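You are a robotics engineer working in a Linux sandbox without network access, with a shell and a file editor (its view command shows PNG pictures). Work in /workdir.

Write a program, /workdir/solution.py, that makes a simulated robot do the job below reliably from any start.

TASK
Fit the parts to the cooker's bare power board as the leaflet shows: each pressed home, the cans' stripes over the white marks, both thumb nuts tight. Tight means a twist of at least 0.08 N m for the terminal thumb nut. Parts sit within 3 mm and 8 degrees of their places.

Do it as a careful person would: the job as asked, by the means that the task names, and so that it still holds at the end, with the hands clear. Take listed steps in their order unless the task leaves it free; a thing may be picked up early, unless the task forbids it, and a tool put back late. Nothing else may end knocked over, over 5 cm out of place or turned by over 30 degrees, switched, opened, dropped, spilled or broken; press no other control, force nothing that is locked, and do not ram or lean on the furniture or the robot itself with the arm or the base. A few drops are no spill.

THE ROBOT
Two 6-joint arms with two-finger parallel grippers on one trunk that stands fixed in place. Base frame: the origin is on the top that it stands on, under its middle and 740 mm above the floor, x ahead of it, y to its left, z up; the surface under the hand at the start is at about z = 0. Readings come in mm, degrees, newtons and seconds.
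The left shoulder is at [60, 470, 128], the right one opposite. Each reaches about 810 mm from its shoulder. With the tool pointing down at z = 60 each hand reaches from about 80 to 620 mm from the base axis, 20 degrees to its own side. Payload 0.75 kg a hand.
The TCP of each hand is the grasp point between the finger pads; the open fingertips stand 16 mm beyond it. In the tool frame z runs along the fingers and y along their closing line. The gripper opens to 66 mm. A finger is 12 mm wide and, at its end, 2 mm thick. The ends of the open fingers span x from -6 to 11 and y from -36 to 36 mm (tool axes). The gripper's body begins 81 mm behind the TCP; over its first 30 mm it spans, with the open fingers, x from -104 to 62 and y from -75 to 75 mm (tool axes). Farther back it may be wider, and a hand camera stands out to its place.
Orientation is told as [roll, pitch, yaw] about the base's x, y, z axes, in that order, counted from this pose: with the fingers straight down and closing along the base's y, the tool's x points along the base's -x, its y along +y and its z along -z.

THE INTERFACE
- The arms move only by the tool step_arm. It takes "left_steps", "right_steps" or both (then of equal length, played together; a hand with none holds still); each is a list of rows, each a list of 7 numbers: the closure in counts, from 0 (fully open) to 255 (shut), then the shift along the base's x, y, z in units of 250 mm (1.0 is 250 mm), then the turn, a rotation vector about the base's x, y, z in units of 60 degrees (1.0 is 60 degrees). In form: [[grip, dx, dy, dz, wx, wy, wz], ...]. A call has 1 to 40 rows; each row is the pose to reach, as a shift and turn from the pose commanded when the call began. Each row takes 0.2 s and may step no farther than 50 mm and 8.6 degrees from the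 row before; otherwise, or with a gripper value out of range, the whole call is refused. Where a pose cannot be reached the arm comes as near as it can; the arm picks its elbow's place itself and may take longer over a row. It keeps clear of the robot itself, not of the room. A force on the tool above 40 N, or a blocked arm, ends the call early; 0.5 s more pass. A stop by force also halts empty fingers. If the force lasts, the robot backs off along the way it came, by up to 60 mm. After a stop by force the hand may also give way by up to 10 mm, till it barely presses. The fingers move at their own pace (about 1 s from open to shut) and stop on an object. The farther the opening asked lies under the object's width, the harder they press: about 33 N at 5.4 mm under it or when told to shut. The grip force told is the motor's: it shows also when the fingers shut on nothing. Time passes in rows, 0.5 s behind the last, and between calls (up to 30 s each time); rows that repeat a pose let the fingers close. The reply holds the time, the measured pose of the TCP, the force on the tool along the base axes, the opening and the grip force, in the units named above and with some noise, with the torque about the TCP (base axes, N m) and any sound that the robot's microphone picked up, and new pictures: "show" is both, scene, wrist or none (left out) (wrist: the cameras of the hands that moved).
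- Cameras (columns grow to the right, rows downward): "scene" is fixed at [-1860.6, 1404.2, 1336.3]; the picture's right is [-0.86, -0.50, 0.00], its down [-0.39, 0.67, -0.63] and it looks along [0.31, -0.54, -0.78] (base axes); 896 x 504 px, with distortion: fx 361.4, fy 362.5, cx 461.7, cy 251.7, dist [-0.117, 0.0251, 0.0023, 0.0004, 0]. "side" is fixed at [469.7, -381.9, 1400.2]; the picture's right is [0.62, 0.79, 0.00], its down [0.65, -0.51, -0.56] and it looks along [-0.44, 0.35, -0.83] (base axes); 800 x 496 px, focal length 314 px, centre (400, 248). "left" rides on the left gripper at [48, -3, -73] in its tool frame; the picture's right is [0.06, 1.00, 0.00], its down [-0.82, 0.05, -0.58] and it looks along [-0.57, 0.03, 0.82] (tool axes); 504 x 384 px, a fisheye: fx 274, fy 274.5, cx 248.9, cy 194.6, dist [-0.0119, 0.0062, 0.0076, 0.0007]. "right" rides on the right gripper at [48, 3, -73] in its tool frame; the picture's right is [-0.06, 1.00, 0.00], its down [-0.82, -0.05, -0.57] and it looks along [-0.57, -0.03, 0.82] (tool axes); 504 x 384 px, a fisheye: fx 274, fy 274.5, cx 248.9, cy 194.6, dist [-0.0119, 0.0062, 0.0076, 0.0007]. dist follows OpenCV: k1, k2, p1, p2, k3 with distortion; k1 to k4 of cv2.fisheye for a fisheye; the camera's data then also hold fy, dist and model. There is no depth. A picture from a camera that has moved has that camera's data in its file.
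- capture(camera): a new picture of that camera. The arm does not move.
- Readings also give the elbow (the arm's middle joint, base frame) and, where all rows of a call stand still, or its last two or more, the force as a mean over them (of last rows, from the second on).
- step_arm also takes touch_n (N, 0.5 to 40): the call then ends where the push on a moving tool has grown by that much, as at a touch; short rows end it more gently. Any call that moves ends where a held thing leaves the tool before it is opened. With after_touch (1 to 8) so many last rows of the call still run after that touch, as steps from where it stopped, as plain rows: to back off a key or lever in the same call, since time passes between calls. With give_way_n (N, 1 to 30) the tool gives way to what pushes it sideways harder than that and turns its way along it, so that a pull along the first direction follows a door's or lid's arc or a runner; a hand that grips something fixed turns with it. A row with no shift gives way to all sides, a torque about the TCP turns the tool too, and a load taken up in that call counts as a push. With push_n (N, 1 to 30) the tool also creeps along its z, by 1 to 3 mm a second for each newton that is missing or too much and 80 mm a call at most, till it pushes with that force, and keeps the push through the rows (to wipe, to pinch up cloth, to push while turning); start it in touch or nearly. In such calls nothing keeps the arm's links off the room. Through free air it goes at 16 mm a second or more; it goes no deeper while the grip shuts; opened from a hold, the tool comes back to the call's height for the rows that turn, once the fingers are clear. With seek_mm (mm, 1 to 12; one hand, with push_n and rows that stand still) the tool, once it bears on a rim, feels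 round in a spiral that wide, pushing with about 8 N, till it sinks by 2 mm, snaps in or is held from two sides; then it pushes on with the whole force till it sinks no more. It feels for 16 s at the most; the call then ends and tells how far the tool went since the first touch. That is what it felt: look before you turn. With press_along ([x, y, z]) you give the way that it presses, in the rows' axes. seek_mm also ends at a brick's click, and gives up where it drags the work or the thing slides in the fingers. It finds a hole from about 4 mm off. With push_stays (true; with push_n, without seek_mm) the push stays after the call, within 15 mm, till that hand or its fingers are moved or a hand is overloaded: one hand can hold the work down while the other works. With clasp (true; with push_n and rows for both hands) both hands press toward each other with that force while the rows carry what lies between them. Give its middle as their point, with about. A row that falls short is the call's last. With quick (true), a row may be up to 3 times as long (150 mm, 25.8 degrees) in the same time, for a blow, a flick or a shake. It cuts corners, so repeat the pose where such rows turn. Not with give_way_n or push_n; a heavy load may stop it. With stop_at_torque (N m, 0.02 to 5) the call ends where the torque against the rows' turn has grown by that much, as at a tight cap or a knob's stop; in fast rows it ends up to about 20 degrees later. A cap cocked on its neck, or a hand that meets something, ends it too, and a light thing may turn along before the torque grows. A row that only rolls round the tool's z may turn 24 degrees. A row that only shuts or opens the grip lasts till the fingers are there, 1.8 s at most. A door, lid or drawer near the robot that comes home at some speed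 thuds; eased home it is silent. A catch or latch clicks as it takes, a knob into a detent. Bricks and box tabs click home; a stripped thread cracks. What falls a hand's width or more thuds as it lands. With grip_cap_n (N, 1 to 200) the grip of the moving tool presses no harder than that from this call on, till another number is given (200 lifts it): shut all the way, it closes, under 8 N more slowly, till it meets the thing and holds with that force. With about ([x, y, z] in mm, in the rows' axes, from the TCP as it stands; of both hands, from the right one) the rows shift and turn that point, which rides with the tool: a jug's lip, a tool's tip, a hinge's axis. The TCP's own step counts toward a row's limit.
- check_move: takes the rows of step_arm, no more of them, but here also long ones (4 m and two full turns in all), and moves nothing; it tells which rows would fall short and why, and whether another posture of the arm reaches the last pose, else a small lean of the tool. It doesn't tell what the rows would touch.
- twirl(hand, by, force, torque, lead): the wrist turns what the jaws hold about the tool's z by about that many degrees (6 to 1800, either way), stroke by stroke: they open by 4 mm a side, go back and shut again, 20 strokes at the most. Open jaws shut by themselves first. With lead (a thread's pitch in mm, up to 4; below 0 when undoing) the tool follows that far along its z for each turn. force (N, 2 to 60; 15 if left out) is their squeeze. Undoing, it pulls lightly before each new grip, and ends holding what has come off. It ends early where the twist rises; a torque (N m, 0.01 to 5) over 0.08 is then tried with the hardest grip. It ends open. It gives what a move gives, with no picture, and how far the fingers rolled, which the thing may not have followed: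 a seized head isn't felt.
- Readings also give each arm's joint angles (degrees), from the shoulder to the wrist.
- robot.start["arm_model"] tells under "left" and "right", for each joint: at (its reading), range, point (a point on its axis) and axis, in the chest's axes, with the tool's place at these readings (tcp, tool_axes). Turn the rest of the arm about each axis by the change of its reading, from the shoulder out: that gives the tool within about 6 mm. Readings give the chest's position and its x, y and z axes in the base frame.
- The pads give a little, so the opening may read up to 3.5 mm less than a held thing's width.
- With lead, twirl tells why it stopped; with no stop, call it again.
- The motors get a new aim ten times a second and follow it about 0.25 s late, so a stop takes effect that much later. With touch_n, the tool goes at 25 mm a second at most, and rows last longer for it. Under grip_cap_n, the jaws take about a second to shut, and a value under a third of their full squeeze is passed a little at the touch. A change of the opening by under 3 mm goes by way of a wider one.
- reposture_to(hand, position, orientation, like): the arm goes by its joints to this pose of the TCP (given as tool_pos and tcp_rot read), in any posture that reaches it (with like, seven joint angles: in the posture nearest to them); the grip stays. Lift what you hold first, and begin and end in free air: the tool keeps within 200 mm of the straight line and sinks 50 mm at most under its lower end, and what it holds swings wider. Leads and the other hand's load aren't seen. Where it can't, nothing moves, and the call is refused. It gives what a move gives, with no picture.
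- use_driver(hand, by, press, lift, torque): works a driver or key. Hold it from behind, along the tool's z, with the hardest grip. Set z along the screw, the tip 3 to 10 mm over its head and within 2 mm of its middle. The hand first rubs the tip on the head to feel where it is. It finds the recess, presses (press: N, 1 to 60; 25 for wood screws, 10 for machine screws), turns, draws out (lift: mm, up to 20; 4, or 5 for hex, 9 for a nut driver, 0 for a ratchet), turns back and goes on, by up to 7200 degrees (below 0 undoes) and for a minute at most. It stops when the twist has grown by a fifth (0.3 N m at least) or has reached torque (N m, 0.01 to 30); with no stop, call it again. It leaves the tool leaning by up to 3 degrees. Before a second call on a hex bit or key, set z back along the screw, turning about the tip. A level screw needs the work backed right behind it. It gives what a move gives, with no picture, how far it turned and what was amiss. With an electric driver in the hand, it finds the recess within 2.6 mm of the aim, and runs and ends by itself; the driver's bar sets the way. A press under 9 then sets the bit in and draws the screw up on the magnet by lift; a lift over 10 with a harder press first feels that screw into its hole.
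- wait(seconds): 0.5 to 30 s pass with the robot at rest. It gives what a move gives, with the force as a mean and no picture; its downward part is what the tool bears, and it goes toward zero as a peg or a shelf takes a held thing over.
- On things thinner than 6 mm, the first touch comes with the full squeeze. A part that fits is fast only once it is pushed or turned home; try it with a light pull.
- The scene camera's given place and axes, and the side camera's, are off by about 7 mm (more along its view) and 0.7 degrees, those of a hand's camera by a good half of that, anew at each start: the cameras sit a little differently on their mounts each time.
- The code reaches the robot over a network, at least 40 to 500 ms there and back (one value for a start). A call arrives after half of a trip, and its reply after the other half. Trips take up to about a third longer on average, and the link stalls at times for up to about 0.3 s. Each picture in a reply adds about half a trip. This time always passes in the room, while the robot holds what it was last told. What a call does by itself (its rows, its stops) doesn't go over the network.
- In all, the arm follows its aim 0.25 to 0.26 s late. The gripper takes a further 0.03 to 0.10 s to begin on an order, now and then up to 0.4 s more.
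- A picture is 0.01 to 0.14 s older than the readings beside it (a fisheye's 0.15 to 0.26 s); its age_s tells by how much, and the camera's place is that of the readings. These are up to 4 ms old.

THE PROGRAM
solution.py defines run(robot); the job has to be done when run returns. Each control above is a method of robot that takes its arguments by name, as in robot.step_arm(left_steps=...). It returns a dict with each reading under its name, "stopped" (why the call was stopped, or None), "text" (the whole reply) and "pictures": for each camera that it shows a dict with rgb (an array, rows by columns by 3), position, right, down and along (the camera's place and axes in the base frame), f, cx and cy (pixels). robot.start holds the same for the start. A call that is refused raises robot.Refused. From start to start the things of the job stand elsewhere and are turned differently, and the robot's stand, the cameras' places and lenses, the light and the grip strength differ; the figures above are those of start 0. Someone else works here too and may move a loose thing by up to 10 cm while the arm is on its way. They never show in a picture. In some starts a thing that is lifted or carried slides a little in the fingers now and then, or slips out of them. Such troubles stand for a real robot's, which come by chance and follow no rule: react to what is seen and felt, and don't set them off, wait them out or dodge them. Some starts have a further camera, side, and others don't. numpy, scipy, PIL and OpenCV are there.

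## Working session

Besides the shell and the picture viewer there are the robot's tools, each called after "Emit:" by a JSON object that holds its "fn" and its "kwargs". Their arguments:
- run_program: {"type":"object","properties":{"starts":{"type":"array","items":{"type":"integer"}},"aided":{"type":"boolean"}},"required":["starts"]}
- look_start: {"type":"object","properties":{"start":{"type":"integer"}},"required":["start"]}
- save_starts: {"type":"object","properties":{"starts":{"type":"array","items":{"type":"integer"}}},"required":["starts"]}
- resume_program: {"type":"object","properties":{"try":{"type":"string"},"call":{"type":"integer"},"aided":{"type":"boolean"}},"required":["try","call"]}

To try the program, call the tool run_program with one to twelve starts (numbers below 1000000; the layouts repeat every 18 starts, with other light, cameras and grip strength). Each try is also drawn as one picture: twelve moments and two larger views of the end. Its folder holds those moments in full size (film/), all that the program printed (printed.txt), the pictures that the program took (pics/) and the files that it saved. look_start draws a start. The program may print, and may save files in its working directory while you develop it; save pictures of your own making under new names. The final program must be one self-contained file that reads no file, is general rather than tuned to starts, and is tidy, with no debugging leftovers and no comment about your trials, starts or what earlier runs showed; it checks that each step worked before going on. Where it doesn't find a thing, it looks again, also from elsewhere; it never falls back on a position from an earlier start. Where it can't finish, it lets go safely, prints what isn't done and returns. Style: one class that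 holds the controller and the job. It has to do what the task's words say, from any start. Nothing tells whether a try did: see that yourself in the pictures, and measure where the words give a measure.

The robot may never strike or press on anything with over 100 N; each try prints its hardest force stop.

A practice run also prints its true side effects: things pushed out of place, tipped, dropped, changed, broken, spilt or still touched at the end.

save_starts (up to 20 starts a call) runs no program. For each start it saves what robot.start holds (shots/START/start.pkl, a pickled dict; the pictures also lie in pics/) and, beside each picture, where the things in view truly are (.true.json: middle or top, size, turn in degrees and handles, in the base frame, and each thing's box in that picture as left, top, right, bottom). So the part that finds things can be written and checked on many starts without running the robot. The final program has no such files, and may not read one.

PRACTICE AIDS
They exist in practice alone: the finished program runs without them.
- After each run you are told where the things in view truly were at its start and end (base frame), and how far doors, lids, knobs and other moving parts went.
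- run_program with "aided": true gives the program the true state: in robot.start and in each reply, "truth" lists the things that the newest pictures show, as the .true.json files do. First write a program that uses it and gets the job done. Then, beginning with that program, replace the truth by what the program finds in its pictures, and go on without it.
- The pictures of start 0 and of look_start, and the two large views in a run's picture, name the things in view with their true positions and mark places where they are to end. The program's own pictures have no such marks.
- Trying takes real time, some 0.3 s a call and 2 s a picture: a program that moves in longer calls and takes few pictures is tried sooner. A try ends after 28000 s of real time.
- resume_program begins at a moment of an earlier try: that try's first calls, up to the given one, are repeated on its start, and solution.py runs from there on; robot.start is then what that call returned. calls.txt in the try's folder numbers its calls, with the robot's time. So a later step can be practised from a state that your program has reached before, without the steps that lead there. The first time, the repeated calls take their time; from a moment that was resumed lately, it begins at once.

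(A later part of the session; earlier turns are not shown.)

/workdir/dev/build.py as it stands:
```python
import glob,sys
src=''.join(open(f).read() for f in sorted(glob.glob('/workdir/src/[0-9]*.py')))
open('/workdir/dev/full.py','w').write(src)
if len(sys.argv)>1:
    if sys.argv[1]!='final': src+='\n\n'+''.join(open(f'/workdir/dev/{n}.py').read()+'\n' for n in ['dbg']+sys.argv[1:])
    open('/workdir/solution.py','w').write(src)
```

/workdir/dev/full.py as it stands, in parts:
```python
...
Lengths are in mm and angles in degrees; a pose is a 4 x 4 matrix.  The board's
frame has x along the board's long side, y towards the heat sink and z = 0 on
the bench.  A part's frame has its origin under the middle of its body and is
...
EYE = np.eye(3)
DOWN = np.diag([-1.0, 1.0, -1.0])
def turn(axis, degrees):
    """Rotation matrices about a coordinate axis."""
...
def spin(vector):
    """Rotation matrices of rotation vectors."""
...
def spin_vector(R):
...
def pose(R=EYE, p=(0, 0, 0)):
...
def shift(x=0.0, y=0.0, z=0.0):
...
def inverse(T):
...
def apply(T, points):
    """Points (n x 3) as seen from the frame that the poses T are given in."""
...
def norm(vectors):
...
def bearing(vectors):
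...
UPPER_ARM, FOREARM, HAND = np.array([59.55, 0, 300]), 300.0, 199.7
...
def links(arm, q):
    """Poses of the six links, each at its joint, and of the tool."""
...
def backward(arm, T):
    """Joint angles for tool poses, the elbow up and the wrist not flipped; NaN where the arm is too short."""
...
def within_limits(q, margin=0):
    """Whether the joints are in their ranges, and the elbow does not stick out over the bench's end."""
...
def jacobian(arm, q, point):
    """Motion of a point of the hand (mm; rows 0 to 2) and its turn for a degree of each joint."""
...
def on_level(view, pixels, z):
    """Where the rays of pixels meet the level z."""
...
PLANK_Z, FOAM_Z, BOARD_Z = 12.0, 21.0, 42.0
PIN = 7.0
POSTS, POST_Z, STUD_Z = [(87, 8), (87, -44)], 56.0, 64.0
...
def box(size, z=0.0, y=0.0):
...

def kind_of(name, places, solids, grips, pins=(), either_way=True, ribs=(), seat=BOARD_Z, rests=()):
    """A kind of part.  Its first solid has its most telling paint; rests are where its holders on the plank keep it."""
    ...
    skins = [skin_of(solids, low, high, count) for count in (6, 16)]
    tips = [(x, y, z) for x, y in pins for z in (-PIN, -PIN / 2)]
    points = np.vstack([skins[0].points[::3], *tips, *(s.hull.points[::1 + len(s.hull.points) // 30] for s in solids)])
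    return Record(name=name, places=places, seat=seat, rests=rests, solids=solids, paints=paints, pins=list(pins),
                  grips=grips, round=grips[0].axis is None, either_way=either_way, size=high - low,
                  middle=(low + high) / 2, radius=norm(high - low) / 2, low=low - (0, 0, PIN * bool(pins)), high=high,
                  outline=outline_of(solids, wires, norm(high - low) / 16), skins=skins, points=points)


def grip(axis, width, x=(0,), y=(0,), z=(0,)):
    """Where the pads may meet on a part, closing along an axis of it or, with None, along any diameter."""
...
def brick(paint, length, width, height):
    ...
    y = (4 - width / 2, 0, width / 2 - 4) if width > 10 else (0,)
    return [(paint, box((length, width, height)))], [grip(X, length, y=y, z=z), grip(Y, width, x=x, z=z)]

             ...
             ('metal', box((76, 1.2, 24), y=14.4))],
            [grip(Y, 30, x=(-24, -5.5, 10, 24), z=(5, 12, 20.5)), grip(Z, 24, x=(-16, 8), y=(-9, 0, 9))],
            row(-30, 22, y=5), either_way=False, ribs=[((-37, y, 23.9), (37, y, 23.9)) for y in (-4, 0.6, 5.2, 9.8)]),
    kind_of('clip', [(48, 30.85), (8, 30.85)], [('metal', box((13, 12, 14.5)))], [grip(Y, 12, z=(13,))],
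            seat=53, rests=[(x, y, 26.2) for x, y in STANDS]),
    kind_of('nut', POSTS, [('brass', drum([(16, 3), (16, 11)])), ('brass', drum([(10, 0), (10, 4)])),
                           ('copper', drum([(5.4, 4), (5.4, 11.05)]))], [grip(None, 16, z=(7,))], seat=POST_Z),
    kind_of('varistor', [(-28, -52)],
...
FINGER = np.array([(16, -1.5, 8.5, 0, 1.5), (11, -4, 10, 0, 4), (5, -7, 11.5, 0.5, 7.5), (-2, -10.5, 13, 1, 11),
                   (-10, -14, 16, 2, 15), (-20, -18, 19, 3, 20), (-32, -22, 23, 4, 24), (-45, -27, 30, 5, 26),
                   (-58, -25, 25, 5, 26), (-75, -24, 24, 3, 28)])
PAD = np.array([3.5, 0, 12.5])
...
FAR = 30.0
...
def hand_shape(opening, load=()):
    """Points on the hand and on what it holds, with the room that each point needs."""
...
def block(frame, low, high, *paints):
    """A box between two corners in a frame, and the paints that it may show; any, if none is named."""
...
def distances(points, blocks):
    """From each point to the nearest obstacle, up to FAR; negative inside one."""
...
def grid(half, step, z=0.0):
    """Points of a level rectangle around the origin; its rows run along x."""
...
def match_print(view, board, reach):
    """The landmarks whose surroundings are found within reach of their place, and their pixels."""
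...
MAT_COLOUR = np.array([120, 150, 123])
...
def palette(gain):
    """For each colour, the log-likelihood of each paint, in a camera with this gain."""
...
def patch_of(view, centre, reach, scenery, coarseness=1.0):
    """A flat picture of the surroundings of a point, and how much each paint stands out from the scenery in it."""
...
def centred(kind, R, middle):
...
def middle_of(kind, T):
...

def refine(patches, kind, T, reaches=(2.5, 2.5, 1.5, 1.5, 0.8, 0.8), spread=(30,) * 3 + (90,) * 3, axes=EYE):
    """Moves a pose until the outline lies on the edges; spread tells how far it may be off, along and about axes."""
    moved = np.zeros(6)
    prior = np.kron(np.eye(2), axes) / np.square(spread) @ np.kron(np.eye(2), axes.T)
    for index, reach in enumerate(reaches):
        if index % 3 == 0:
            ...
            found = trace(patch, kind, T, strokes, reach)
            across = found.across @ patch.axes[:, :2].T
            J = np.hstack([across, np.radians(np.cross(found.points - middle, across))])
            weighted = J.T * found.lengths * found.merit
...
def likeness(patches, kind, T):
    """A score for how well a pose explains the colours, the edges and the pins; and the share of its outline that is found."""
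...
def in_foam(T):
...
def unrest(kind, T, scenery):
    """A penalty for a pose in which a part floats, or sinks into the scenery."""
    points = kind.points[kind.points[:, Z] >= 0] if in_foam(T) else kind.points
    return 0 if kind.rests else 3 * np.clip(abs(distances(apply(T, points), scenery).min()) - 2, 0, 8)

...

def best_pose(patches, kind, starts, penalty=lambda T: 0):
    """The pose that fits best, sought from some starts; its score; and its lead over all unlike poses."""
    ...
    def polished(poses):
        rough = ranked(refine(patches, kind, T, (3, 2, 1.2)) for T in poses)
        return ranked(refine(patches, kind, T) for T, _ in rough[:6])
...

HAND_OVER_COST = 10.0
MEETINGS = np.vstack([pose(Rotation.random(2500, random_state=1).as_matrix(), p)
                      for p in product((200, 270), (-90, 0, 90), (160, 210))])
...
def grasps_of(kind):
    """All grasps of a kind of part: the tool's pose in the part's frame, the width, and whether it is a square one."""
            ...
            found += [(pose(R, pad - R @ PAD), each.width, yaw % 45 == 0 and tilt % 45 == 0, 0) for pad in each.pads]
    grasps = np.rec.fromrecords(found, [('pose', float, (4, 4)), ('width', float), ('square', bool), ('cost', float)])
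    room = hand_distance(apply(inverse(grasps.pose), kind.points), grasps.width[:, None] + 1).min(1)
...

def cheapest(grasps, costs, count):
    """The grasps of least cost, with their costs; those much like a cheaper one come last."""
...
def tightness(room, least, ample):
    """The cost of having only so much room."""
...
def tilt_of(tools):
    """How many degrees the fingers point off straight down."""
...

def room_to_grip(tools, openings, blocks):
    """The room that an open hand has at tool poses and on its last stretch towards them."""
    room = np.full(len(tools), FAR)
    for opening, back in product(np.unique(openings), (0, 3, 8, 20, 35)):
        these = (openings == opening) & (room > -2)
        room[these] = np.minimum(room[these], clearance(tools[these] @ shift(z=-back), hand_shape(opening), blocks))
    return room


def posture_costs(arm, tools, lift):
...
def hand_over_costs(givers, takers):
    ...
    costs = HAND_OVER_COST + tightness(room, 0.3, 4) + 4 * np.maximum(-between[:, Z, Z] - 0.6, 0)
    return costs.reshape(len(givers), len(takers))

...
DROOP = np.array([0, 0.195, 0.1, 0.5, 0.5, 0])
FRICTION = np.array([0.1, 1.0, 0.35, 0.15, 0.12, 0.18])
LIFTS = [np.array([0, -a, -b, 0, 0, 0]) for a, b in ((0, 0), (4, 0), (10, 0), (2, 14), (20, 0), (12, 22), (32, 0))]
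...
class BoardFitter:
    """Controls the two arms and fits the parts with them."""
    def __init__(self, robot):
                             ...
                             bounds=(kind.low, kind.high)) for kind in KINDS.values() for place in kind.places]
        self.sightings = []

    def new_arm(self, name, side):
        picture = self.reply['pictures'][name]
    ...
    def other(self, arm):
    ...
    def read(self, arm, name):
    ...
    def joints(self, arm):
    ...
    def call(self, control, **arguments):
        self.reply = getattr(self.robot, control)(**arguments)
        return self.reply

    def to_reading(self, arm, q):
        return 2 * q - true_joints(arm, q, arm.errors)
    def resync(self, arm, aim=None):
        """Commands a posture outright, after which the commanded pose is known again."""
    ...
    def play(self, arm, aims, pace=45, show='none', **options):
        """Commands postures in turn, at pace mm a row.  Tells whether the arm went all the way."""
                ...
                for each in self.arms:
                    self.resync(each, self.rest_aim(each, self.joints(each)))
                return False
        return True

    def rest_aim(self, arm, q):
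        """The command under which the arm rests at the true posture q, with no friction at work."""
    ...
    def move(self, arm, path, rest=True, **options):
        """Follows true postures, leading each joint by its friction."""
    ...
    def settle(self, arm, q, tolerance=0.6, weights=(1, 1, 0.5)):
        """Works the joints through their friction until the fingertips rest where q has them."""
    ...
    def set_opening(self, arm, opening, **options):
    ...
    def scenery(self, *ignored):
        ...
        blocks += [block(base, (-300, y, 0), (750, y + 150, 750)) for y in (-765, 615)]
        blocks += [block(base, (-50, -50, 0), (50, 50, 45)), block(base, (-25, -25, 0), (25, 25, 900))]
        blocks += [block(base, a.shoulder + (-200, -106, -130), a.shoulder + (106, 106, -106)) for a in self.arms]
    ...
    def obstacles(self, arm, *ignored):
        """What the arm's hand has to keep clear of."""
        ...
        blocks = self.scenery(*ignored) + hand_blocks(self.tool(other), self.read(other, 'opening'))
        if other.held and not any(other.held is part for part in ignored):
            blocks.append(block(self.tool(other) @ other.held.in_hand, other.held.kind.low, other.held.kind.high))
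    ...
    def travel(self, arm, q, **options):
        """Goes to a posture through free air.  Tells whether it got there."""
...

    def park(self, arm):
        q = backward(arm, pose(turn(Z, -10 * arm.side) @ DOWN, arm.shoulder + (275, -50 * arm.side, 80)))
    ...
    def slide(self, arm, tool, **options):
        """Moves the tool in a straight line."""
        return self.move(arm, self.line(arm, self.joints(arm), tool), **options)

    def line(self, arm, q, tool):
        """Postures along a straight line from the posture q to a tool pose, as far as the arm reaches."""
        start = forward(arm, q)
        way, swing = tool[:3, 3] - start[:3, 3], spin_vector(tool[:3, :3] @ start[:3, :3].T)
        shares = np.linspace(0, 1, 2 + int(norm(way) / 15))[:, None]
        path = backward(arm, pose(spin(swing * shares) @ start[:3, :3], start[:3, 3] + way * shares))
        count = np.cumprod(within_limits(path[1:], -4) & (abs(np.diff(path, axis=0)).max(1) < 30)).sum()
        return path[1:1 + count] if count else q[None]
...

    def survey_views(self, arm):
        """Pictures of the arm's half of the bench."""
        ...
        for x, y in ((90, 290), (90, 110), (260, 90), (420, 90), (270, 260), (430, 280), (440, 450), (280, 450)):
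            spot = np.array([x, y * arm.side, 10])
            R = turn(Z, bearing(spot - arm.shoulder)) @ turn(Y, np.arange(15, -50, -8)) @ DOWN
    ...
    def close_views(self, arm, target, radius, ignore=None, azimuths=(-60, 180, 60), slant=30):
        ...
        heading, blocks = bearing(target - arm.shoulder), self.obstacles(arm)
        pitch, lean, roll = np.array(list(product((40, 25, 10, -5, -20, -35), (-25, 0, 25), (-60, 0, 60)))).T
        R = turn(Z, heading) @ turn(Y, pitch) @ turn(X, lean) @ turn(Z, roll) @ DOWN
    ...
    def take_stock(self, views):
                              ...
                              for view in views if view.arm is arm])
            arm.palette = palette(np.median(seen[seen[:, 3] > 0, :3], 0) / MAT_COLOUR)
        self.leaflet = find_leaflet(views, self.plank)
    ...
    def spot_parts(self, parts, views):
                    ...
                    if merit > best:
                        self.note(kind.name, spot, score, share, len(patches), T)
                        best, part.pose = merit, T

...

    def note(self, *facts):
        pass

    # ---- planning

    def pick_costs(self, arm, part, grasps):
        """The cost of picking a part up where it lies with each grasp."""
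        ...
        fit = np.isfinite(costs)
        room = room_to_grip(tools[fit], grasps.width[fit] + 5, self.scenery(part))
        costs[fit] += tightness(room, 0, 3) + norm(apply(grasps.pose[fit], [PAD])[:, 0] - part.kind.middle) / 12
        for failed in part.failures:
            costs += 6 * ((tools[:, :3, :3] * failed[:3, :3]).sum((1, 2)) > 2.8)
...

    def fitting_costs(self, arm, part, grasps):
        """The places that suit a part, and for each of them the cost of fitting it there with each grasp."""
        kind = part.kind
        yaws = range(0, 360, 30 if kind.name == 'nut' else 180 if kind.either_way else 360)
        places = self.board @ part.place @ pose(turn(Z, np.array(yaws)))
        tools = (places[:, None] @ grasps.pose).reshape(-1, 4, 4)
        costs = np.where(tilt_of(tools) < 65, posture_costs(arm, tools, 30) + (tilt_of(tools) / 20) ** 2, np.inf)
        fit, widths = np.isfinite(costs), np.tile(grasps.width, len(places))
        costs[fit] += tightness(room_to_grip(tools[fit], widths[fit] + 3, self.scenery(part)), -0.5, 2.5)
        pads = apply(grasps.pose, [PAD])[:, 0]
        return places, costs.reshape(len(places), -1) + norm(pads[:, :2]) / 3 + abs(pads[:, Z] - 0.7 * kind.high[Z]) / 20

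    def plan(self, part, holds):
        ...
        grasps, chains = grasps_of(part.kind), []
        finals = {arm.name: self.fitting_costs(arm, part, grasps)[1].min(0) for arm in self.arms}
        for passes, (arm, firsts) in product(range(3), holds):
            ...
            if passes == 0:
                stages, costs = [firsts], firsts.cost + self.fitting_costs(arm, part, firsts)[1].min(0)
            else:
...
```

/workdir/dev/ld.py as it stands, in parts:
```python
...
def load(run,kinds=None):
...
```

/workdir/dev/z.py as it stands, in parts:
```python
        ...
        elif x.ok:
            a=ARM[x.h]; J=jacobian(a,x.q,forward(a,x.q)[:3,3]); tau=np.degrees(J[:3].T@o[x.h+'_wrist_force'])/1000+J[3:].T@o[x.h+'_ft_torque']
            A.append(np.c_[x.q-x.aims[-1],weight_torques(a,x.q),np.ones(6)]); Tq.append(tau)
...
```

```bash
cd /workdir; cat > dev/ed.py <<'E'
import glob
def rep(name,*pairs):
    f=glob.glob(f'/workdir/src/{name}*.py')[0] if name[0].isdigit() else f'/workdir/dev/{name}.py'; s=open(f).read()
    for a,b in zip(pairs[::2],pairs[1::2]):
        assert s.count(a)==1,(name,s.count(a),a[:70]); s=s.replace(a,b)
    open(f,'w').write(s)
def redef(name,text):
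    """replace a def (function or method) of the same name"""
    import re
    f=glob.glob(f'/workdir/src/{name}*.py')[0] if name[0].isdigit() else f'/workdir/dev/{name}.py'; L=open(f).read().split('\n'); text=text.strip('\n')
    head=text.split('(')[0]+'('; ind=len(head)-len(head.lstrip()); i=[k for k,l in enumerate(L) if l.startswith(head)]; assert len(i)==1,head; i=j=i[0]; j+=1
    while j<len(L) and (not L[j].strip() or len(L[j])-len(L[j].lstrip())>ind): j+=1
    while not L[j-1].strip(): j-=1
    open(f,'w').write('\n'.join(L[:i]+text.split('\n')+L[j:]))
E
cd dev; python3 - <<'E'
from ed import *
rep('20',"grip(Z, 24, x=(-16, 8), y=(-9, 0, 9))","grip(Z, 24, x=(-16, -4, 8), y=(-9, 0, 9), z=(12,))",
"for z in (-PIN, -PIN / 2)]","for z in (-PIN, -PIN / 2, -1.2)]",
"""    return [(paint, box((length, width, height)))], [grip(X, length, y=y, z=z), grip(Y, width, x=x, z=z)]""",
"""    return ([(paint, box((length, width, height)))],
            [grip(X, length, y=y, z=z), grip(Y, width, x=x, z=z), grip(Z, height, y=y, z=(height / 2,))])""")
rep('35',"""def refine(patches, kind, T, reaches=(2.5, 2.5, 1.5, 1.5, 0.8, 0.8), spread=(30,) * 3 + (90,) * 3, axes=EYE):
    \"\"\"Moves a pose until the outline lies on the edges; spread tells how far it may be off, along and about axes.\"\"\"
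    moved = np.zeros(6)
    prior = np.kron(np.eye(2), axes) / np.square(spread) @ np.kron(np.eye(2), axes.T)
""","""def doubt_of(along, about, frame=EYE):
    \"\"\"The covariance of a pose that may be off by so much along and about the axes of a frame.\"\"\"
    axes = np.kron(np.eye(2), frame[:3, :3]) * np.r_[along * np.ones(3), about * np.ones(3)]
    return axes @ axes.T


def refine(patches, kind, T, doubt=doubt_of(30, 90), reaches=(2.5, 2.5, 1.5, 1.5, 0.8, 0.8)):
    \"\"\"Moves a pose, as far as the doubt about it allows, until the outline lies on the edges.\"\"\"
    moved, prior = np.zeros(6), np.linalg.inv(doubt)
""",
"""            across = found.across @ patch.axes[:, :2].T
""","""            sight = (found.points - patch.eye) @ patch.axes
            across = np.c_[found.across, -(found.across * sight[:, :2]).sum(1) / sight[:, Z]] @ patch.axes.T
""",
"refine(patches, kind, T, (3, 2, 1.2))","refine(patches, kind, T, reaches=(3, 2, 1.2))",
"""    points = kind.points[kind.points[:, Z] >= 0] if in_foam(T) else kind.points
    return 0 if kind.rests else 3 *""","""    if kind.rests or T[Z, Z] > 0.95 and T[Z, 3] > kind.seat - 3:
        return 0
    points = kind.points[kind.points[:, Z] >= 0] if in_foam(T) else kind.points
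    return 3 *""",
"""def best_pose(""","""def gap(kind, A, B):
    \"\"\"How far apart the middles of two poses of a part are, and the angle between the poses.\"\"\"
    return norm(middle_of(kind, A) - middle_of(kind, B)), norm(spin_vector(A[..., :3, :3] @ B[:3, :3].T))


def best_pose(""")
redef('40','''def room_to_grip(tools, openings, blocks):
    """The room of an open hand at tool poses and on its way to them; far from the fingertips, room counts for less."""
    room = np.full(len(tools), FAR)
    for opening, back in product(np.unique(openings), (0, 3, 8, 20, 35)):
        these, shape = (openings == opening) & (room > -5), hand_shape(opening)
        gaps = distances(apply(tools[these] @ shift(z=-back), shape.points), blocks)
        room[these] = np.minimum(room[these], (gaps / (1 + shape.room) ** np.sign(gaps)).min(-1))
    return room
''')
rep('50',"block(base, (-25, -25, 0), (25, 25, 900))","block(base, (-11, -11, 0), (11, 11, 900))",
"FRICTION = ","COMPLIANCE = np.array([0.2, 0.19, 0.12, 0.8, 0.8, 0.8])\nFRICTION = ",
"""        self.sightings = []
""","""        self.sightings = []
        self.sounds = ''
""",
"""        return self.reply

    def to_reading""","""        self.sounds += str(self.reply.get('heard') or '')
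        return self.reply

    def to_reading""",
"""                    self.resync(each, self.rest_aim(each, self.joints(each)))
                return False
        return True
""","""                    self.relax(each)
                return False
            self.check_hold(arm)
        return True

    def relax(self, arm):
        \"\"\"Lets the arm rest where it is.\"\"\"
        self.resync(arm, self.rest_aim(arm, self.joints(arm)))
        self.check_hold(arm)
""",
"""        if other.held and not any(""","""        blocks.append(block(links(other, self.joints(other))[2], (0, -25, -25), (FOREARM, 25, 25)))
        if other.held and not any(""",
"""    def park(self, arm):""","""    def go(self, arm, tool, **options):
        q = backward(arm, tool)
        if not (within_limits(q, -4) and self.travel(arm, q, **options)):
            raise RuntimeError(f'the {arm.name} hand did not get to {tool[:3, 3].round()}')

    def park(self, arm):""",
"""        return self.move(arm, self.line(arm, self.joints(arm), tool), **options)
""","""        return self.move(arm, self.line(arm, self.joints(arm), tool), **options)

    def creep(self, arm, tool, tolerance=0.6):
        \"\"\"Moves the tool slowly and exactly to a pose close by.  Tells how far off it stays.\"\"\"
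        path = self.line(arm, self.joints(arm), tool)
        if self.move(arm, path, pace=7):
            self.settle(arm, path[-1], tolerance)
        return norm(apply(self.tool(arm), [PAD]) - apply(tool, [PAD]))[0]
""",
"(40, 25, 10, -5, -20, -35)","(40, 25, 10, -5, -20, -35, -50)")
rep('58',"""        room = room_to_grip(tools[fit], grasps.width[fit] + 5, self.scenery(part))
        costs[fit] += tightness(room, 0, 3) + norm(apply(grasps.pose[fit], [PAD])[:, 0] - part.kind.middle) / 12
""","""        costs[fit] += 3 * tightness(self.room_to_pick(part, tools[fit], grasps.width[fit] + 5), -4, 2.5)
        costs += norm(apply(grasps.pose, [PAD])[:, 0] - part.kind.middle) / 12
""",
"""    def pick_costs(""","""    def room_to_pick(self, part, tools, openings):
        \"\"\"The room for the hand at a part; where the part seems to be sunk in its ground, the ground lies that much lower.\"\"\"
        points = apply(part.pose, part.kind.points[part.kind.points[:, Z] >= 0])
        sunk = min(-distances(points, self.scenery(*self.parts)).min(), (self.ground(points) - points)[:, Z].max())
        return room_to_grip(shift(z=max(sunk, 0)) @ tools, openings, self.scenery(part))

    def room_to_fit(self, part, tools, openings):
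        \"\"\"The room for the hand at a part's place; at a clip's, a finger reaches between the fins of the heat sink.\"\"\"
        return room_to_grip(tools, openings, self.scenery(*(self.parts if part.kind.name == 'clip' else [part])))

    def pick_costs(""",
"tightness(room_to_grip(tools[fit], widths[fit] + 3, self.scenery(part)), -0.5, 2.5)","tightness(self.room_to_fit(part, tools[fit], widths[fit] + 3), -1.5, 2.5)",
"""        yaws = range(0, 360, 30 if kind.name == 'nut' else 180 if kind.either_way else 360)
        places = self.board @ part.place @ pose(turn(Z, np.array(yaws)))
""","""        places = self.places(part)
""",
"""    def fitting_costs(""","""    def places(self, part):
        \"\"\"All poses in which a part is rightly fitted.\"\"\"
        step = 10 if part.kind.name == 'nut' else 180 if part.kind.either_way else 360
        return self.board @ part.place @ pose(turn(Z, np.arange(0, 360, step)))

    def fitting_costs(""",
"""The places that suit a part, and for each of them the cost of fitting it there with each grasp.""","For each of a part's places, the cost of fitting it there with each grasp.",
"return places, costs.reshape","return costs.reshape","grasps)[1].min(0) for","grasps).min(0) for","firsts)[1].min(0)","firsts).min(0)")
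rep('58',"step = 10 if","step = 30 if")
rep('55',"""    def note(self, *facts):
        pass
""","""    def nearer_arm(self, point):
        return self.arms[int(point[Y] < 0)]

    def inspect(self, part):
        \"\"\"Finds a part's exact pose from close by.  Tells whether the part is there.\"\"\"
        kind, T, views, scenery = part.kind, part.pose, [], self.scenery(part)
        arm = self.nearer_arm(T[:3, 3])
        for azimuths, slant in (((-60, 180, 60), 30), ((120, 180, -120), 55)):
            spot = middle_of(kind, T)
            views += self.close_views(arm, spot, kind.radius, part, azimuths, slant)
            patches = [patch_of(view, spot, kind.radius + 22, scenery) for view in views]
            if len(patches) < 2:
                return False
            if kind.rests and T[Z, 3] > 16 and T[Z, Z] > 0.9:
                T, lead = refine(patches, kind, centred(kind, self.board[:3, :3], spot), doubt_of(2, 0.5)), np.inf
            else:
                T, _, lead = best_pose(patches, kind, [T, *self.starts(kind, patches, spot)], lambda T: unrest(kind, T, scenery))
            score, share = likeness(patches, kind, T)
            self.note('inspect', part, T, views, score=score, share=share, lead=lead)
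            if share < 0.2 or share > kind.share and (lead > 4 or not kind.pins):
                break
        if share > kind.share:
            part.pose, part.sure = T, lead > 4 or not kind.pins
        return share > kind.share

    def find(self, part):
        \"\"\"Looks for a part where it was last seen, then around there, then all over the bench.\"\"\"
        part.mistakes = []
        for attempt in range(6):
            if part.pose is not None and self.inspect(part):
                return
            if part.pose is not None and attempt == 0:
                spot = self.ground(part.pose[None, :3, 3])[0]
                views = self.close_views(self.nearer_arm(spot), spot, 70, slant=20)
            else:
                views = self.survey_views(self.arms[0], attempt) + self.survey_views(self.arms[1], attempt)
            if part.pose is not None and attempt > 0:
                part.mistakes.append(block(part.pose, *part.bounds))
            self.spot_parts([each for each in self.parts if not each.fitted] if attempt % 2 else [part], views)
        raise RuntimeError(f'the {part.kind.name} was not found')

    def note(self, *facts, **figures):
        pass
""","""                        self.note(kind.name, spot, score, share, len(patches), T)
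""","")
rep('50',"def survey_views(self, arm):","def survey_views(self, arm, variant=0):","spot = np.array([x, y * arm.side, 10])","spot = (x, y * arm.side, 10) + turn(Z, 140 * variant)[:, X] * 35 * bool(variant)")
rep('20',"size=high - low,\n","size=high - low,\n                  share=0.25 if rests else 0.42,\n")
E
cat > ../src/60_handling.py <<'E'
    # ---- holding parts

    def take(self, arm, part, grasp):
        """Closes the fingers on a part that lies between them."""
        off = inverse(part.pose @ grasp.pose) @ self.tool(arm)
        opening = self.set_opening(arm, 0)
        self.note('take', part, off=off[:3, 3], opening=opening, width=grasp.width)
        if not max(grasp.width - 4, 1.5) < opening < grasp.width + 1:
            return False
        if part.holder:
            part.holder.held = None
        arm.held, part.holder, part.width = part, arm, grasp.width
        part.in_hand = inverse(grasp.pose @ shift(off[X, 3], 0, off[Z, 3]))
        return True

    def let_go(self, arm):
        """Notes that the arm's part is now on its own."""
        part = arm.held
        arm.held, part.holder, part.pose = None, None, self.tool(arm) @ part.in_hand
        return part

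    def check_hold(self, arm):
        if arm.held and self.read(arm, 'opening') < 1.5:
            part = self.let_go(arm)
            part.pose[Z, 3] = self.ground(part.pose[None, :3, 3])[0, Z]
            raise RuntimeError(f'the {part.kind.name} left the fingers')

    def hold_of(self, part):
        """The grasp in which a part is held now, as a set of one."""
        return np.rec.fromrecords([(inverse(part.in_hand), part.width, False, 0)], GRASP)

    def feel(self, part, view):
        """Corrects how a part lies in the fingers from their own camera.  Tells whether it lies about as it did."""
        kind, tool = part.kind, view.pose @ inverse(view.mount)
        T = tool @ part.in_hand
        patches = [patch_of(view, middle_of(kind, T), kind.radius + 20, self.obstacles(view.arm))]
        doubt = doubt_of((1.5, 1, 1.5), (1, 3, 2), tool) + doubt_of(0, (0, 0, 8 * kind.round), T)
        fits = [refine(patches, kind, tool @ slip @ part.in_hand, doubt) for slip in SLIPS]
        scores, shares = np.array([likeness(patches, kind, fit) for fit in fits]).T
        best = scores.argmax() if scores.max() > scores[0] + 3 + 0.08 * abs(scores[0]) else 0
        moved, turned = gap(kind, fits[best], T)
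        self.note('feel', part, fits[best], [view], T, best=best, score=scores[best], share=shares[best])
        part.in_hand = inverse(tool) @ fits[best]
        return moved < 2.5 and turned < 7 + 8 * kind.round and shares[best] > 0.6 * kind.share

    def pick(self, arm, part, grasp):
        kind, tool = part.kind, part.pose @ grasp.pose
        part.failures.append(tool)
        slack = np.array([3.5, 2.5, 5, 7])
        room = self.room_to_pick(part, np.array([tool] * len(slack)), grasp.width + 2 * slack)
        opening = grasp.width + 2 * slack[(np.minimum(room, slack) + slack / 10).argmax()]
        self.park(self.other(arm))
        self.set_opening(arm, opening)
        self.go(arm, tool @ shift(z=-32), show='wrist')
        view = self.view(arm)
        patches = [patch_of(view, middle_of(kind, part.pose), kind.radius + 15, self.scenery(part))]
        T = refine(patches, kind, part.pose, doubt_of((1.5, 1.5, 0.6), (0.5, 0.5, 2)))
        share = likeness(patches, kind, T)[1]
        self.note('pregrasp', part, T, [view], part.pose, share=share, opening=opening, room=room)
        if share < 0.6 * kind.share:
            part.failures.pop()
            raise RuntimeError(f'the {kind.name} is no longer where it was')
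        part.pose, tool = T, T @ grasp.pose
        self.creep(arm, tool @ shift(z=-3 - depth_of(kind, grasp)), 0.9)
        if self.creep(arm, tool) > 4 or not self.take(arm, part, grasp):
            self.withdraw(arm, opening)
            raise RuntimeError(f'the fingers missed the {kind.name}')
        self.slide(arm, shift(z=16) @ tool, pace=5, rest=False)
        self.slide(arm, shift(z=45) @ tool, pace=15, show='wrist')
        part.sure &= self.feel(part, self.view(arm))
        part.failures.pop()

    def withdraw(self, arm, opening):
        """Opens the fingers and draws them back."""
        self.set_opening(arm, opening)
        self.slide(arm, self.tool(arm) @ shift(z=-38), pace=8)

    def set_down(self, arm):
        """Lays the arm's part on a free spot of the mat."""
        part, blocks = arm.held, self.scenery()
        spots = grid((150, 380), 15, 29).reshape(-1, 3) + (300, 0, 0)
        spots = spots[abs(norm(spots - arm.shoulder) - 380) < 120]
        spot = spots[distances(spots[:, None] + grid((45, 45), 15).reshape(-1, 3), blocks).sum(1).argmax()]
        tool = pose(turn(Z, bearing(spot - arm.shoulder)) @ DOWN, spot * (1, 1, 0))
        tool[Z, 3] = max(apply(part.in_hand, part.kind.points)[:, Z].max(), 17)
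        self.park(self.other(arm))
        self.go(arm, shift(z=35) @ tool)
        self.slide(arm, tool, pace=6)
        self.withdraw(arm, self.let_go(arm).width + 10)

    # ---- from hand to hand

    def examine(self, part, between):
        """Holds a part up to the other hand, which looks at it from around the given pose and learns how it is held."""
        kind, giver, taker = part.kind, part.holder, self.other(part.holder)
        self.park(taker)
        if not any(self.travel(giver, backward(giver, tool)) for tool in self.meetings(giver, between)[:3]):
            raise RuntimeError('the hands found no place to meet')
        self.set_opening(taker, 60)
        T, views = self.tool(giver) @ part.in_hand, []
        pivot = self.tool(giver) @ between @ shift(*PAD)
        for swing in ((28, 0, 0), (-28, 0, 0), (0, 25, 0)):
            turns = pose(spin(np.outer((1, 0.7, 0.4, 0), swing)))
            tools = np.vstack([pivot @ turns @ shift(z=-back) for back in (55, 75, 100)])
            views.append(self.look_from(taker, tools, 8))
        views = [view for view in views if view]
        if not views:
            raise RuntimeError(f'the {taker.name} hand found no view of the {kind.name}')
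        patches = [patch_of(view, middle_of(kind, T), kind.radius + 20, self.obstacles(taker, part)) for view in views]

        def penalty(other):
            moved, turned = gap(kind, other, T)
            return max(moved - 3, 0) + min(turned / 8, 6) * part.sure
        part.pose, score, lead = best_pose(patches, kind, self.tool(giver) @ SLIPS @ part.in_hand, penalty)
        share = likeness(patches, kind, part.pose)[1]
        self.note('examine', part, part.pose, views, T, score=score, lead=lead, share=share)
        if share < 0.8 * kind.share:
            part.pose = T
        part.in_hand, part.sure = between_pads(kind, inverse(self.tool(giver)) @ part.pose, part.in_hand), True
        return gap(kind, part.pose, T)

    def show(self, part):
        """Lets the other camera find out how a part lies in the fingers."""
        for swing, roll in product((-110, 110, -135, 135), (90, -90, 0, 180)):
            between = shift(*PAD) @ pose(turn(Y, swing) @ turn(Z, roll)) @ shift(*-PAD)
            if len(self.meetings(part.holder, between)) > 3:
                self.examine(part, between)
                break

    def hand_over(self, part, grasp):
        """Passes a part to the other hand, unless it turns out to lie otherwise than was thought."""
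        kind, giver, taker, width = part.kind, part.holder, self.other(part.holder), part.width
        moved, turned = self.examine(part, part.in_hand @ grasp.pose)
        if moved > 5 or turned > 12:
            return
        tool, opening = part.pose @ grasp.pose, grasp.width + 6
        self.set_opening(taker, opening)
        self.go(taker, tool @ shift(z=-22 - depth_of(kind, grasp)))
        self.creep(taker, tool @ shift(z=-3 - depth_of(kind, grasp)), 0.9)
        if self.creep(taker, tool) > 4 or not self.take(taker, part, grasp):
            self.withdraw(taker, opening)
            raise RuntimeError(f'the {taker.name} hand missed the {kind.name}')
        self.withdraw(giver, width + 6)
        part.sure = self.feel(part, self.view(taker))

    # ---- fitting

    def push(self, arm, tool, point, force):
        """Aims at a tool pose so that, once there, a point of the hand still presses down with a force."""
        q = self.line(arm, self.joints(arm), tool)[-1]
        J = jacobian(arm, q, point)
        lead = FRICTION * np.clip(-20 * np.linalg.inv(J)[:, Z], -1, 1)
        aim = self.rest_aim(arm, q) + lead - COMPLIANCE * np.degrees(J[Z]) * force / 1000
        return self.play(arm, [aim] * 3, pace=5)

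    def press(self, arm, tool, point):
        """Presses down ever harder until something snaps in.  Tells whether it did."""
        self.sounds = ''
        for force in (3, 9, 15, 20, 25):
            went = self.push(arm, tool, point, force)
            self.note('push', force=force, off=self.tool(arm)[:3, 3] - tool[:3, 3], sounds=self.sounds, F=self.read(arm, 'wrist_force'))
            if not went or 'snap' in self.sounds:
                break
        self.play(arm, [self.rest_aim(arm, self.joints(arm))] * 2, pace=8)
        self.note('eased', off=self.tool(arm)[:3, 3] - tool[:3, 3])
        return 'snap' in self.sounds

    def anchor(self, view):
        """How far the board's marks in a picture lie from where they are expected."""
        marks, pixels = match_print(view, self.board, 4)
        offsets = on_level(view, pixels, BOARD_Z + self.board[Z, 3]) - apply(self.board, marks)
        self.note('anchor', n=len(marks), median=np.median(offsets, 0) if len(marks) else 0, spread=offsets.std(0) if len(marks) else 0)
        return np.median(offsets, 0) if len(marks) > 3 else np.zeros(3)

    def insert(self, part):
        """Carries a part to its place and presses it in, unless it turns out to have slipped in the fingers."""
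        kind, arm = part.kind, part.holder
        place = self.places(part)[self.fitting_costs(arm, part, self.hold_of(part)).argmin()]
        aside = self.board[:3, Y] * 3 * (kind.name == 'heat sink')
        self.park(self.other(arm))
        self.go(arm, shift(*aside) @ shift(z=36) @ place @ inverse(part.in_hand), show='wrist')
        for height in (kind.entry + 3, None):
            view = self.view(arm)
            if not self.feel(part, view):
                part.sure = False
                return False
            tool = shift(*self.anchor(view)) @ place @ inverse(part.in_hand)
            if height:
                self.creep(arm, shift(*aside) @ shift(z=height) @ tool, 1.5)
        self.creep(arm, shift(*aside / 4) @ shift(z=kind.entry + 2) @ tool, 0.4)
        self.note('hover', part, self.tool(arm) @ part.in_hand, [], place)
        if kind.name == 'nut':
            self.push(arm, shift(z=5) @ tool, place[:3, 3], 2)
            self.note('nut', off=self.tool(arm)[:3, 3] - tool[:3, 3])
            self.relax(arm)
        else:
            self.press(arm, tool, place[:3, 3])
        self.withdraw(arm, self.let_go(arm).width + (3 if kind.name == 'clip' else 4))
        return True

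    def tighten(self, part):
        """Screws down a nut that sits on its stud."""
        arm, top = self.arms[1], (self.board @ part.place)[:3, 3]
        top[Z] = part.pose[Z, 3] + 7 + 11
        tool = pose(turn(Z, bearing(top - arm.shoulder)) @ DOWN, top)
        self.park(self.other(arm))
        self.set_opening(arm, 26)
        self.go(arm, shift(z=25) @ tool)
        self.creep(arm, tool, 0.4)
        for _ in range(2):
            self.call('twirl', hand=arm.name, by=1800, force=15, torque=0.13, lead=0.8)
            self.note('twirl', off=self.tool(arm)[:3, 3] - tool[:3, 3], q=self.joints(arm))
        self.relax(arm)
        self.withdraw(arm, 26)

E
cat > ../src/70_job.py <<'E'
    # ---- the job

    def bring(self, part):
        """Picks a part up, passes it on as often as needed and puts it in."""
        if not part.holder:
            grasps = grasps_of(part.kind)
            chain = self.plan(part, [(arm, cheapest(grasps, self.pick_costs(arm, part, grasps), 400)) for arm in self.arms])
            self.note('chain', part, chain=chain)
            if not chain:
                raise RuntimeError(f'no grasp reaches the {part.kind.name}')
            self.pick(chain.arms[0], part, chain.grasps[0])
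        for _ in range(7):
            chain = self.plan(part, [(part.holder, self.hold_of(part))])
            self.note('chain', part, chain=chain)
            if not chain:
                break
            if len(chain.arms) > 1:
                self.hand_over(part, chain.grasps[1])
            elif not part.sure:
                self.show(part)
            elif self.insert(part):
                return
        self.set_down(part.holder)

    def misfit(self, part):
        """How far a part lies beside its place and above it, and by how many degrees it is turned."""
        offs = inverse(self.places(part)) @ part.pose
        return norm(offs[0, :2, 3]), offs[0, Z, 3], norm(spin_vector(offs[:, :3, :3])).min()

    def fit(self, part):
        """Fits one part, and looks whether it sits right.  Tells whether it does."""
        for _ in range(4):
            try:
                if not part.holder:
                    self.find(part)
                    beside, above, turned = self.misfit(part)
                    self.note('misfit', part, beside=beside, above=above, turned=turned)
                    if beside < 3:
                        if part.kind.name == 'nut':
                            self.tighten(part)
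                            self.find(part)
                        part.fitted = True
                        return True
                self.bring(part)
            except RuntimeError as trouble:
                print(trouble)
                self.note('TROUBLE', why=str(trouble))
        return False

    def prepare(self):
        views = []
        for arm in self.arms:
            self.resync(arm)
        for arm in self.arms:
            self.calibrate(arm)
            views += self.survey_views(arm)
        self.take_stock(views)

    def run(self):
        self.prepare()
        for part in self.parts:
            self.fit(part)
        for arm in self.arms:
            self.park(arm)


def run(robot):
    BoardFitter(robot).run()
E
python3 - <<'E'
from ed import *
rep('40',"HAND_OVER_COST = 10.0\n","""GRASP = [('pose', float, (4, 4)), ('width', float), ('square', bool), ('cost', float)]
HAND_OVER_COST = 10.0
# Ways in which a part may have slid between the pads; the first is none.
SLIPS = np.array([shift(*PAD) @ pose(turn(Y, tilt), (0.8 * way, 0, 0.6 * way)) @ shift(*-PAD)
                  for tilt in (0, -14, 14) for way in (0, -3, 3, -6, 6)])
""","np.rec.fromrecords(found, [('pose', float, (4, 4)), ('width', float), ('square', bool), ('cost', float)])","np.rec.fromrecords(found, GRASP)",
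"def cheapest(",'''def depth_of(kind, grasp):
    """How far the fingertips pass a part's nearest point on their way to a grasp."""
    return FINGER[0, 0] - apply(inverse(grasp.pose), kind.points)[:, Z].min()


def between_pads(kind, seen, before):
    """A part's pose in a tool's frame as seen from outside, put midway between the pads as it was before."""
    return shift(y=(middle_of(kind, before) - middle_of(kind, seen))[Y]) @ seen


def cheapest(''')
rep('20',"seat=BOARD_Z, rests=()):","seat=BOARD_Z, rests=(), entry=PIN):","share=0.25 if rests else 0.42,","share=0.25 if rests else 0.42, entry=entry,",
"seat=53, rests","seat=53, entry=13, rests","seat=POST_Z)","seat=POST_Z, entry=STUD_Z - POST_Z)")
E
cat > dbg.py <<'E'
import pickle, time, sys, os, traceback, copy
np.set_printoptions(suppress=True, linewidth=220, precision=1)
cv2.setNumThreads(1)
TRUE = {'rectifier': 'bridge rectifier', 'transistor': 'power transistor', 'heat sink': 'finned heat sink', 'clip': 'spring clip', 'nut': 'terminal thumb nut', 'varistor': 'disc varistor', 'fuse': 'ceramic fuse', 'transformer': 'small transformer', 'buzzer': 'round buzzer', 'choke': 'ring choke'}


def fmt(v):
    return '%.2f' % v if isinstance(v, (float, np.floating)) else '[' + ' '.join('%.1f' % x for x in v) + ']' if isinstance(v, np.ndarray) and v.ndim == 1 else str(v)


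class Dbg(BoardFitter):
    def __init__(self, robot):
        self.f = open('log.txt', 'w'); self.pk = open('log.pkl', 'wb'); self.n = 0; self.nv = 0; self.nn = 0; self.tag = ''; self.T = []
        self.t0 = time.time()
        super().__init__(robot)
        self.dump('start', robot.start)

    def dump(self, kind, x):
        pickle.dump((kind, self.tag, x), self.pk); self.pk.flush()

    def log(self, *a):
        print(*a, file=self.f); self.f.flush()

    def state(self):
        parts = [dict(p.__dict__, kind=p.kind.name, holder=p.holder and p.holder.name) for p in self.parts]
        return dict(parts=parts, board=self.board, plank=self.plank, leaflet=self.leaflet, arms=[dict(errors=a.errors, aim=a.aim, grip=a.grip, mount=a.mount, gain=a.__dict__.get('gain')) for a in self.arms],
                    reply={a: b for a, b in self.reply.items() if a not in ('pictures', 'truth', 'text', 'arm_model')})

    def restore(self, s):
        self.board, self.plank, self.leaflet = s['board'], s['plank'], s['leaflet']
        for a, d in zip(self.arms, s['arms']):
            if a.palette is None: a.palette = palette(d['gain'])
            a.__dict__.update(d); a.held = None
        for p, d in zip(self.parts, s['parts']):
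            p.__dict__.update(d, kind=p.kind, place=p.place, bounds=p.bounds, holder=d['holder'] and self.arms[d['holder'] == 'right'])
            if p.holder: p.holder.held = p

    def call(self, control, **k):
        o = super().call(control, **k); self.n += 1
        if o.get('truth'): self.T = o['truth']
        h = k.get('hand') or ('right' if 'right_steps' in k else 'left' if 'left_steps' in k else self.__dict__.get('lasth', 'left')); self.lasth = h
        extra = [l for l in o['text'].split('\n') if not l.startswith(('left_', 'right_', 'chest', 'clock', 'left joints', 'right joints', 'stops so far', 'truth'))]
        opts = {a: (np.round(b, 2) if not isinstance(b, str) else b) for a, b in k.items() if a not in ('left_steps', 'right_steps', 'hand', 'show', 'like', 'position', 'orientation')}
        who = '/'.join(f.name for f in traceback.extract_stack()[-6:-1] if f.name not in ('run', 'play', 'call', 'send', 'main', 'move', 'fit', 'bring'))
        self.log('  #%d %.0fs %s %s' % (self.n, o['clock'], h[0], who), o[h + '_tool_pos'], o[h + '_tcp_rot'], 'F', o[h + '_wrist_force'], 'op', o[h + '_opening'], o[h + '_grip_force'], ' '.join(f'{a}={b}' for a, b in opts.items()), ' | '.join(extra))
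        if o['stopped'] or any(w in o['text'] for w in ('leant', 'out of reach', 'thud', 'pop', 'crack')) or control == 'twirl': self.log('! #%d' % self.n, h[0], who, ' | '.join(extra)[:230])
        self.dump('call', (control, k, {a: b for a, b in o.items() if a not in ('pictures', 'truth')}))
        return o

    def view(self, arm, *a, **k):
        v = super().view(arm, *a, **k); v.id = self.nv; self.nv += 1
        v.truth = self.reply.get('truth'); v.opening = float(self.read(arm, 'opening'))
        d = dict(v.__dict__); d['arm'] = arm.name; d['free'] = np.packbits(d['free'] > 0)
        self.dump('view', d); self.log('  view', v.id, arm.name, self.tag)
        return v

    def note(self, what, part=None, T=None, views=(), ref=None, **k):
        s = ''; self.nn += 1
        if 'chain' in k:
            c = k.pop('chain')
            s = 'none' if c is None else '%s %.1f ' % (''.join(a.name[0].upper() for a in c.arms), c.cost) + ' '.join('(w%.0f t%.0f p%s)' % (g.width, tilt_of(g.pose), fmt(apply(g.pose, [PAD])[0])) for g in c.grasps)
            if c is not None and not part.holder: s += ' picktilt %.0f' % tilt_of(part.pose @ c.grasps[0].pose)
        if T is not None and ref is not None: s += 'd%s r%s' % (fmt((middle_of(part.kind, T) - middle_of(part.kind, ref)) @ ref[:3, :3]), fmt(spin_vector(ref[:3, :3].T @ T[:3, :3])))
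        elif T is not None: s += 'at%s up%s' % (fmt(middle_of(part.kind, T)), fmt(T[2, :3]))
        if T is not None and views:
            c = apply(T, [(part.kind.low + part.kind.high) / 2])[0]
            ts = [t for v in views for t in v.truth or () if t['name'] == TRUE.get(part.kind.name, part.kind.name + ' capacitor')]
            if ts: t = min(ts, key=lambda t: norm(c - t['centre'])); s += ' TRUE%s tilt %s' % (fmt(t['centre'] - c), t['tilt'])
        self.log('n%d #%d %s %s' % (self.nn, self.n, what, s), ' '.join(f'{a}={fmt(b)}' for a, b in k.items()))
        if part is not None: self.dump('note', Record(nn=self.nn, n=self.n, what=what, part=[p is part for p in self.parts].index(True), T=T, ref=ref, views=[v.id for v in views], k=k, state=self.state()))

    def fit(self, part):
        self.tag = part.kind.name; self.note('==== ' + self.tag, part, t=int(self.reply['clock']), real=int(time.time() - self.t0))
        try: ok = super().fit(part)
        except Exception: self.log('CRASH', ' '.join(traceback.format_exc().split('\n')[-7:])[-500:]); ok = False
        if not ok:
            self.log('FAILED', self.tag)
            for a in self.arms:
                try:
                    if a.held: self.set_down(a)
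                except Exception:
                    if a.held: self.let_go(a); self.set_opening(a, 60)
        return ok

    def resume(self, folder, nn):
        f = open(f'/workdir/runs/{folder}/log.pkl', 'rb')
        while 1:
            k, t, x = pickle.load(f)
            if k == 'note' and x.nn == nn: break
        self.restore(x.state); return x.part
E
python3 - <<'E'
from ed import *
rep('55',"""            arm.palette = palette(np.median(seen[seen[:, 3] > 0, :3], 0) / MAT_COLOUR)""","""            arm.gain = np.median(seen[seen[:, 3] > 0, :3], 0) / MAT_COLOUR
            arm.palette = palette(arm.gain)""")
E
echo 'def run(robot): Dbg(robot).run()' > e0.py
cat > e5.py <<'E'
def run(robot):
    F = Dbg(robot); F.prepare()
    for p in F.parts[:9]: F.fit(p)
E
python3 build.py e5; python3 -c "import full"; python3 -m pyflakes full.py 2>&1 | head; df -h /workdir | tail -1; du -sh /workdir/runs
```

```text
python3.13: No module named pyflakes
/dev/vda        252G  4.2G   78G   6% /
2.3G	/workdir/runs
```

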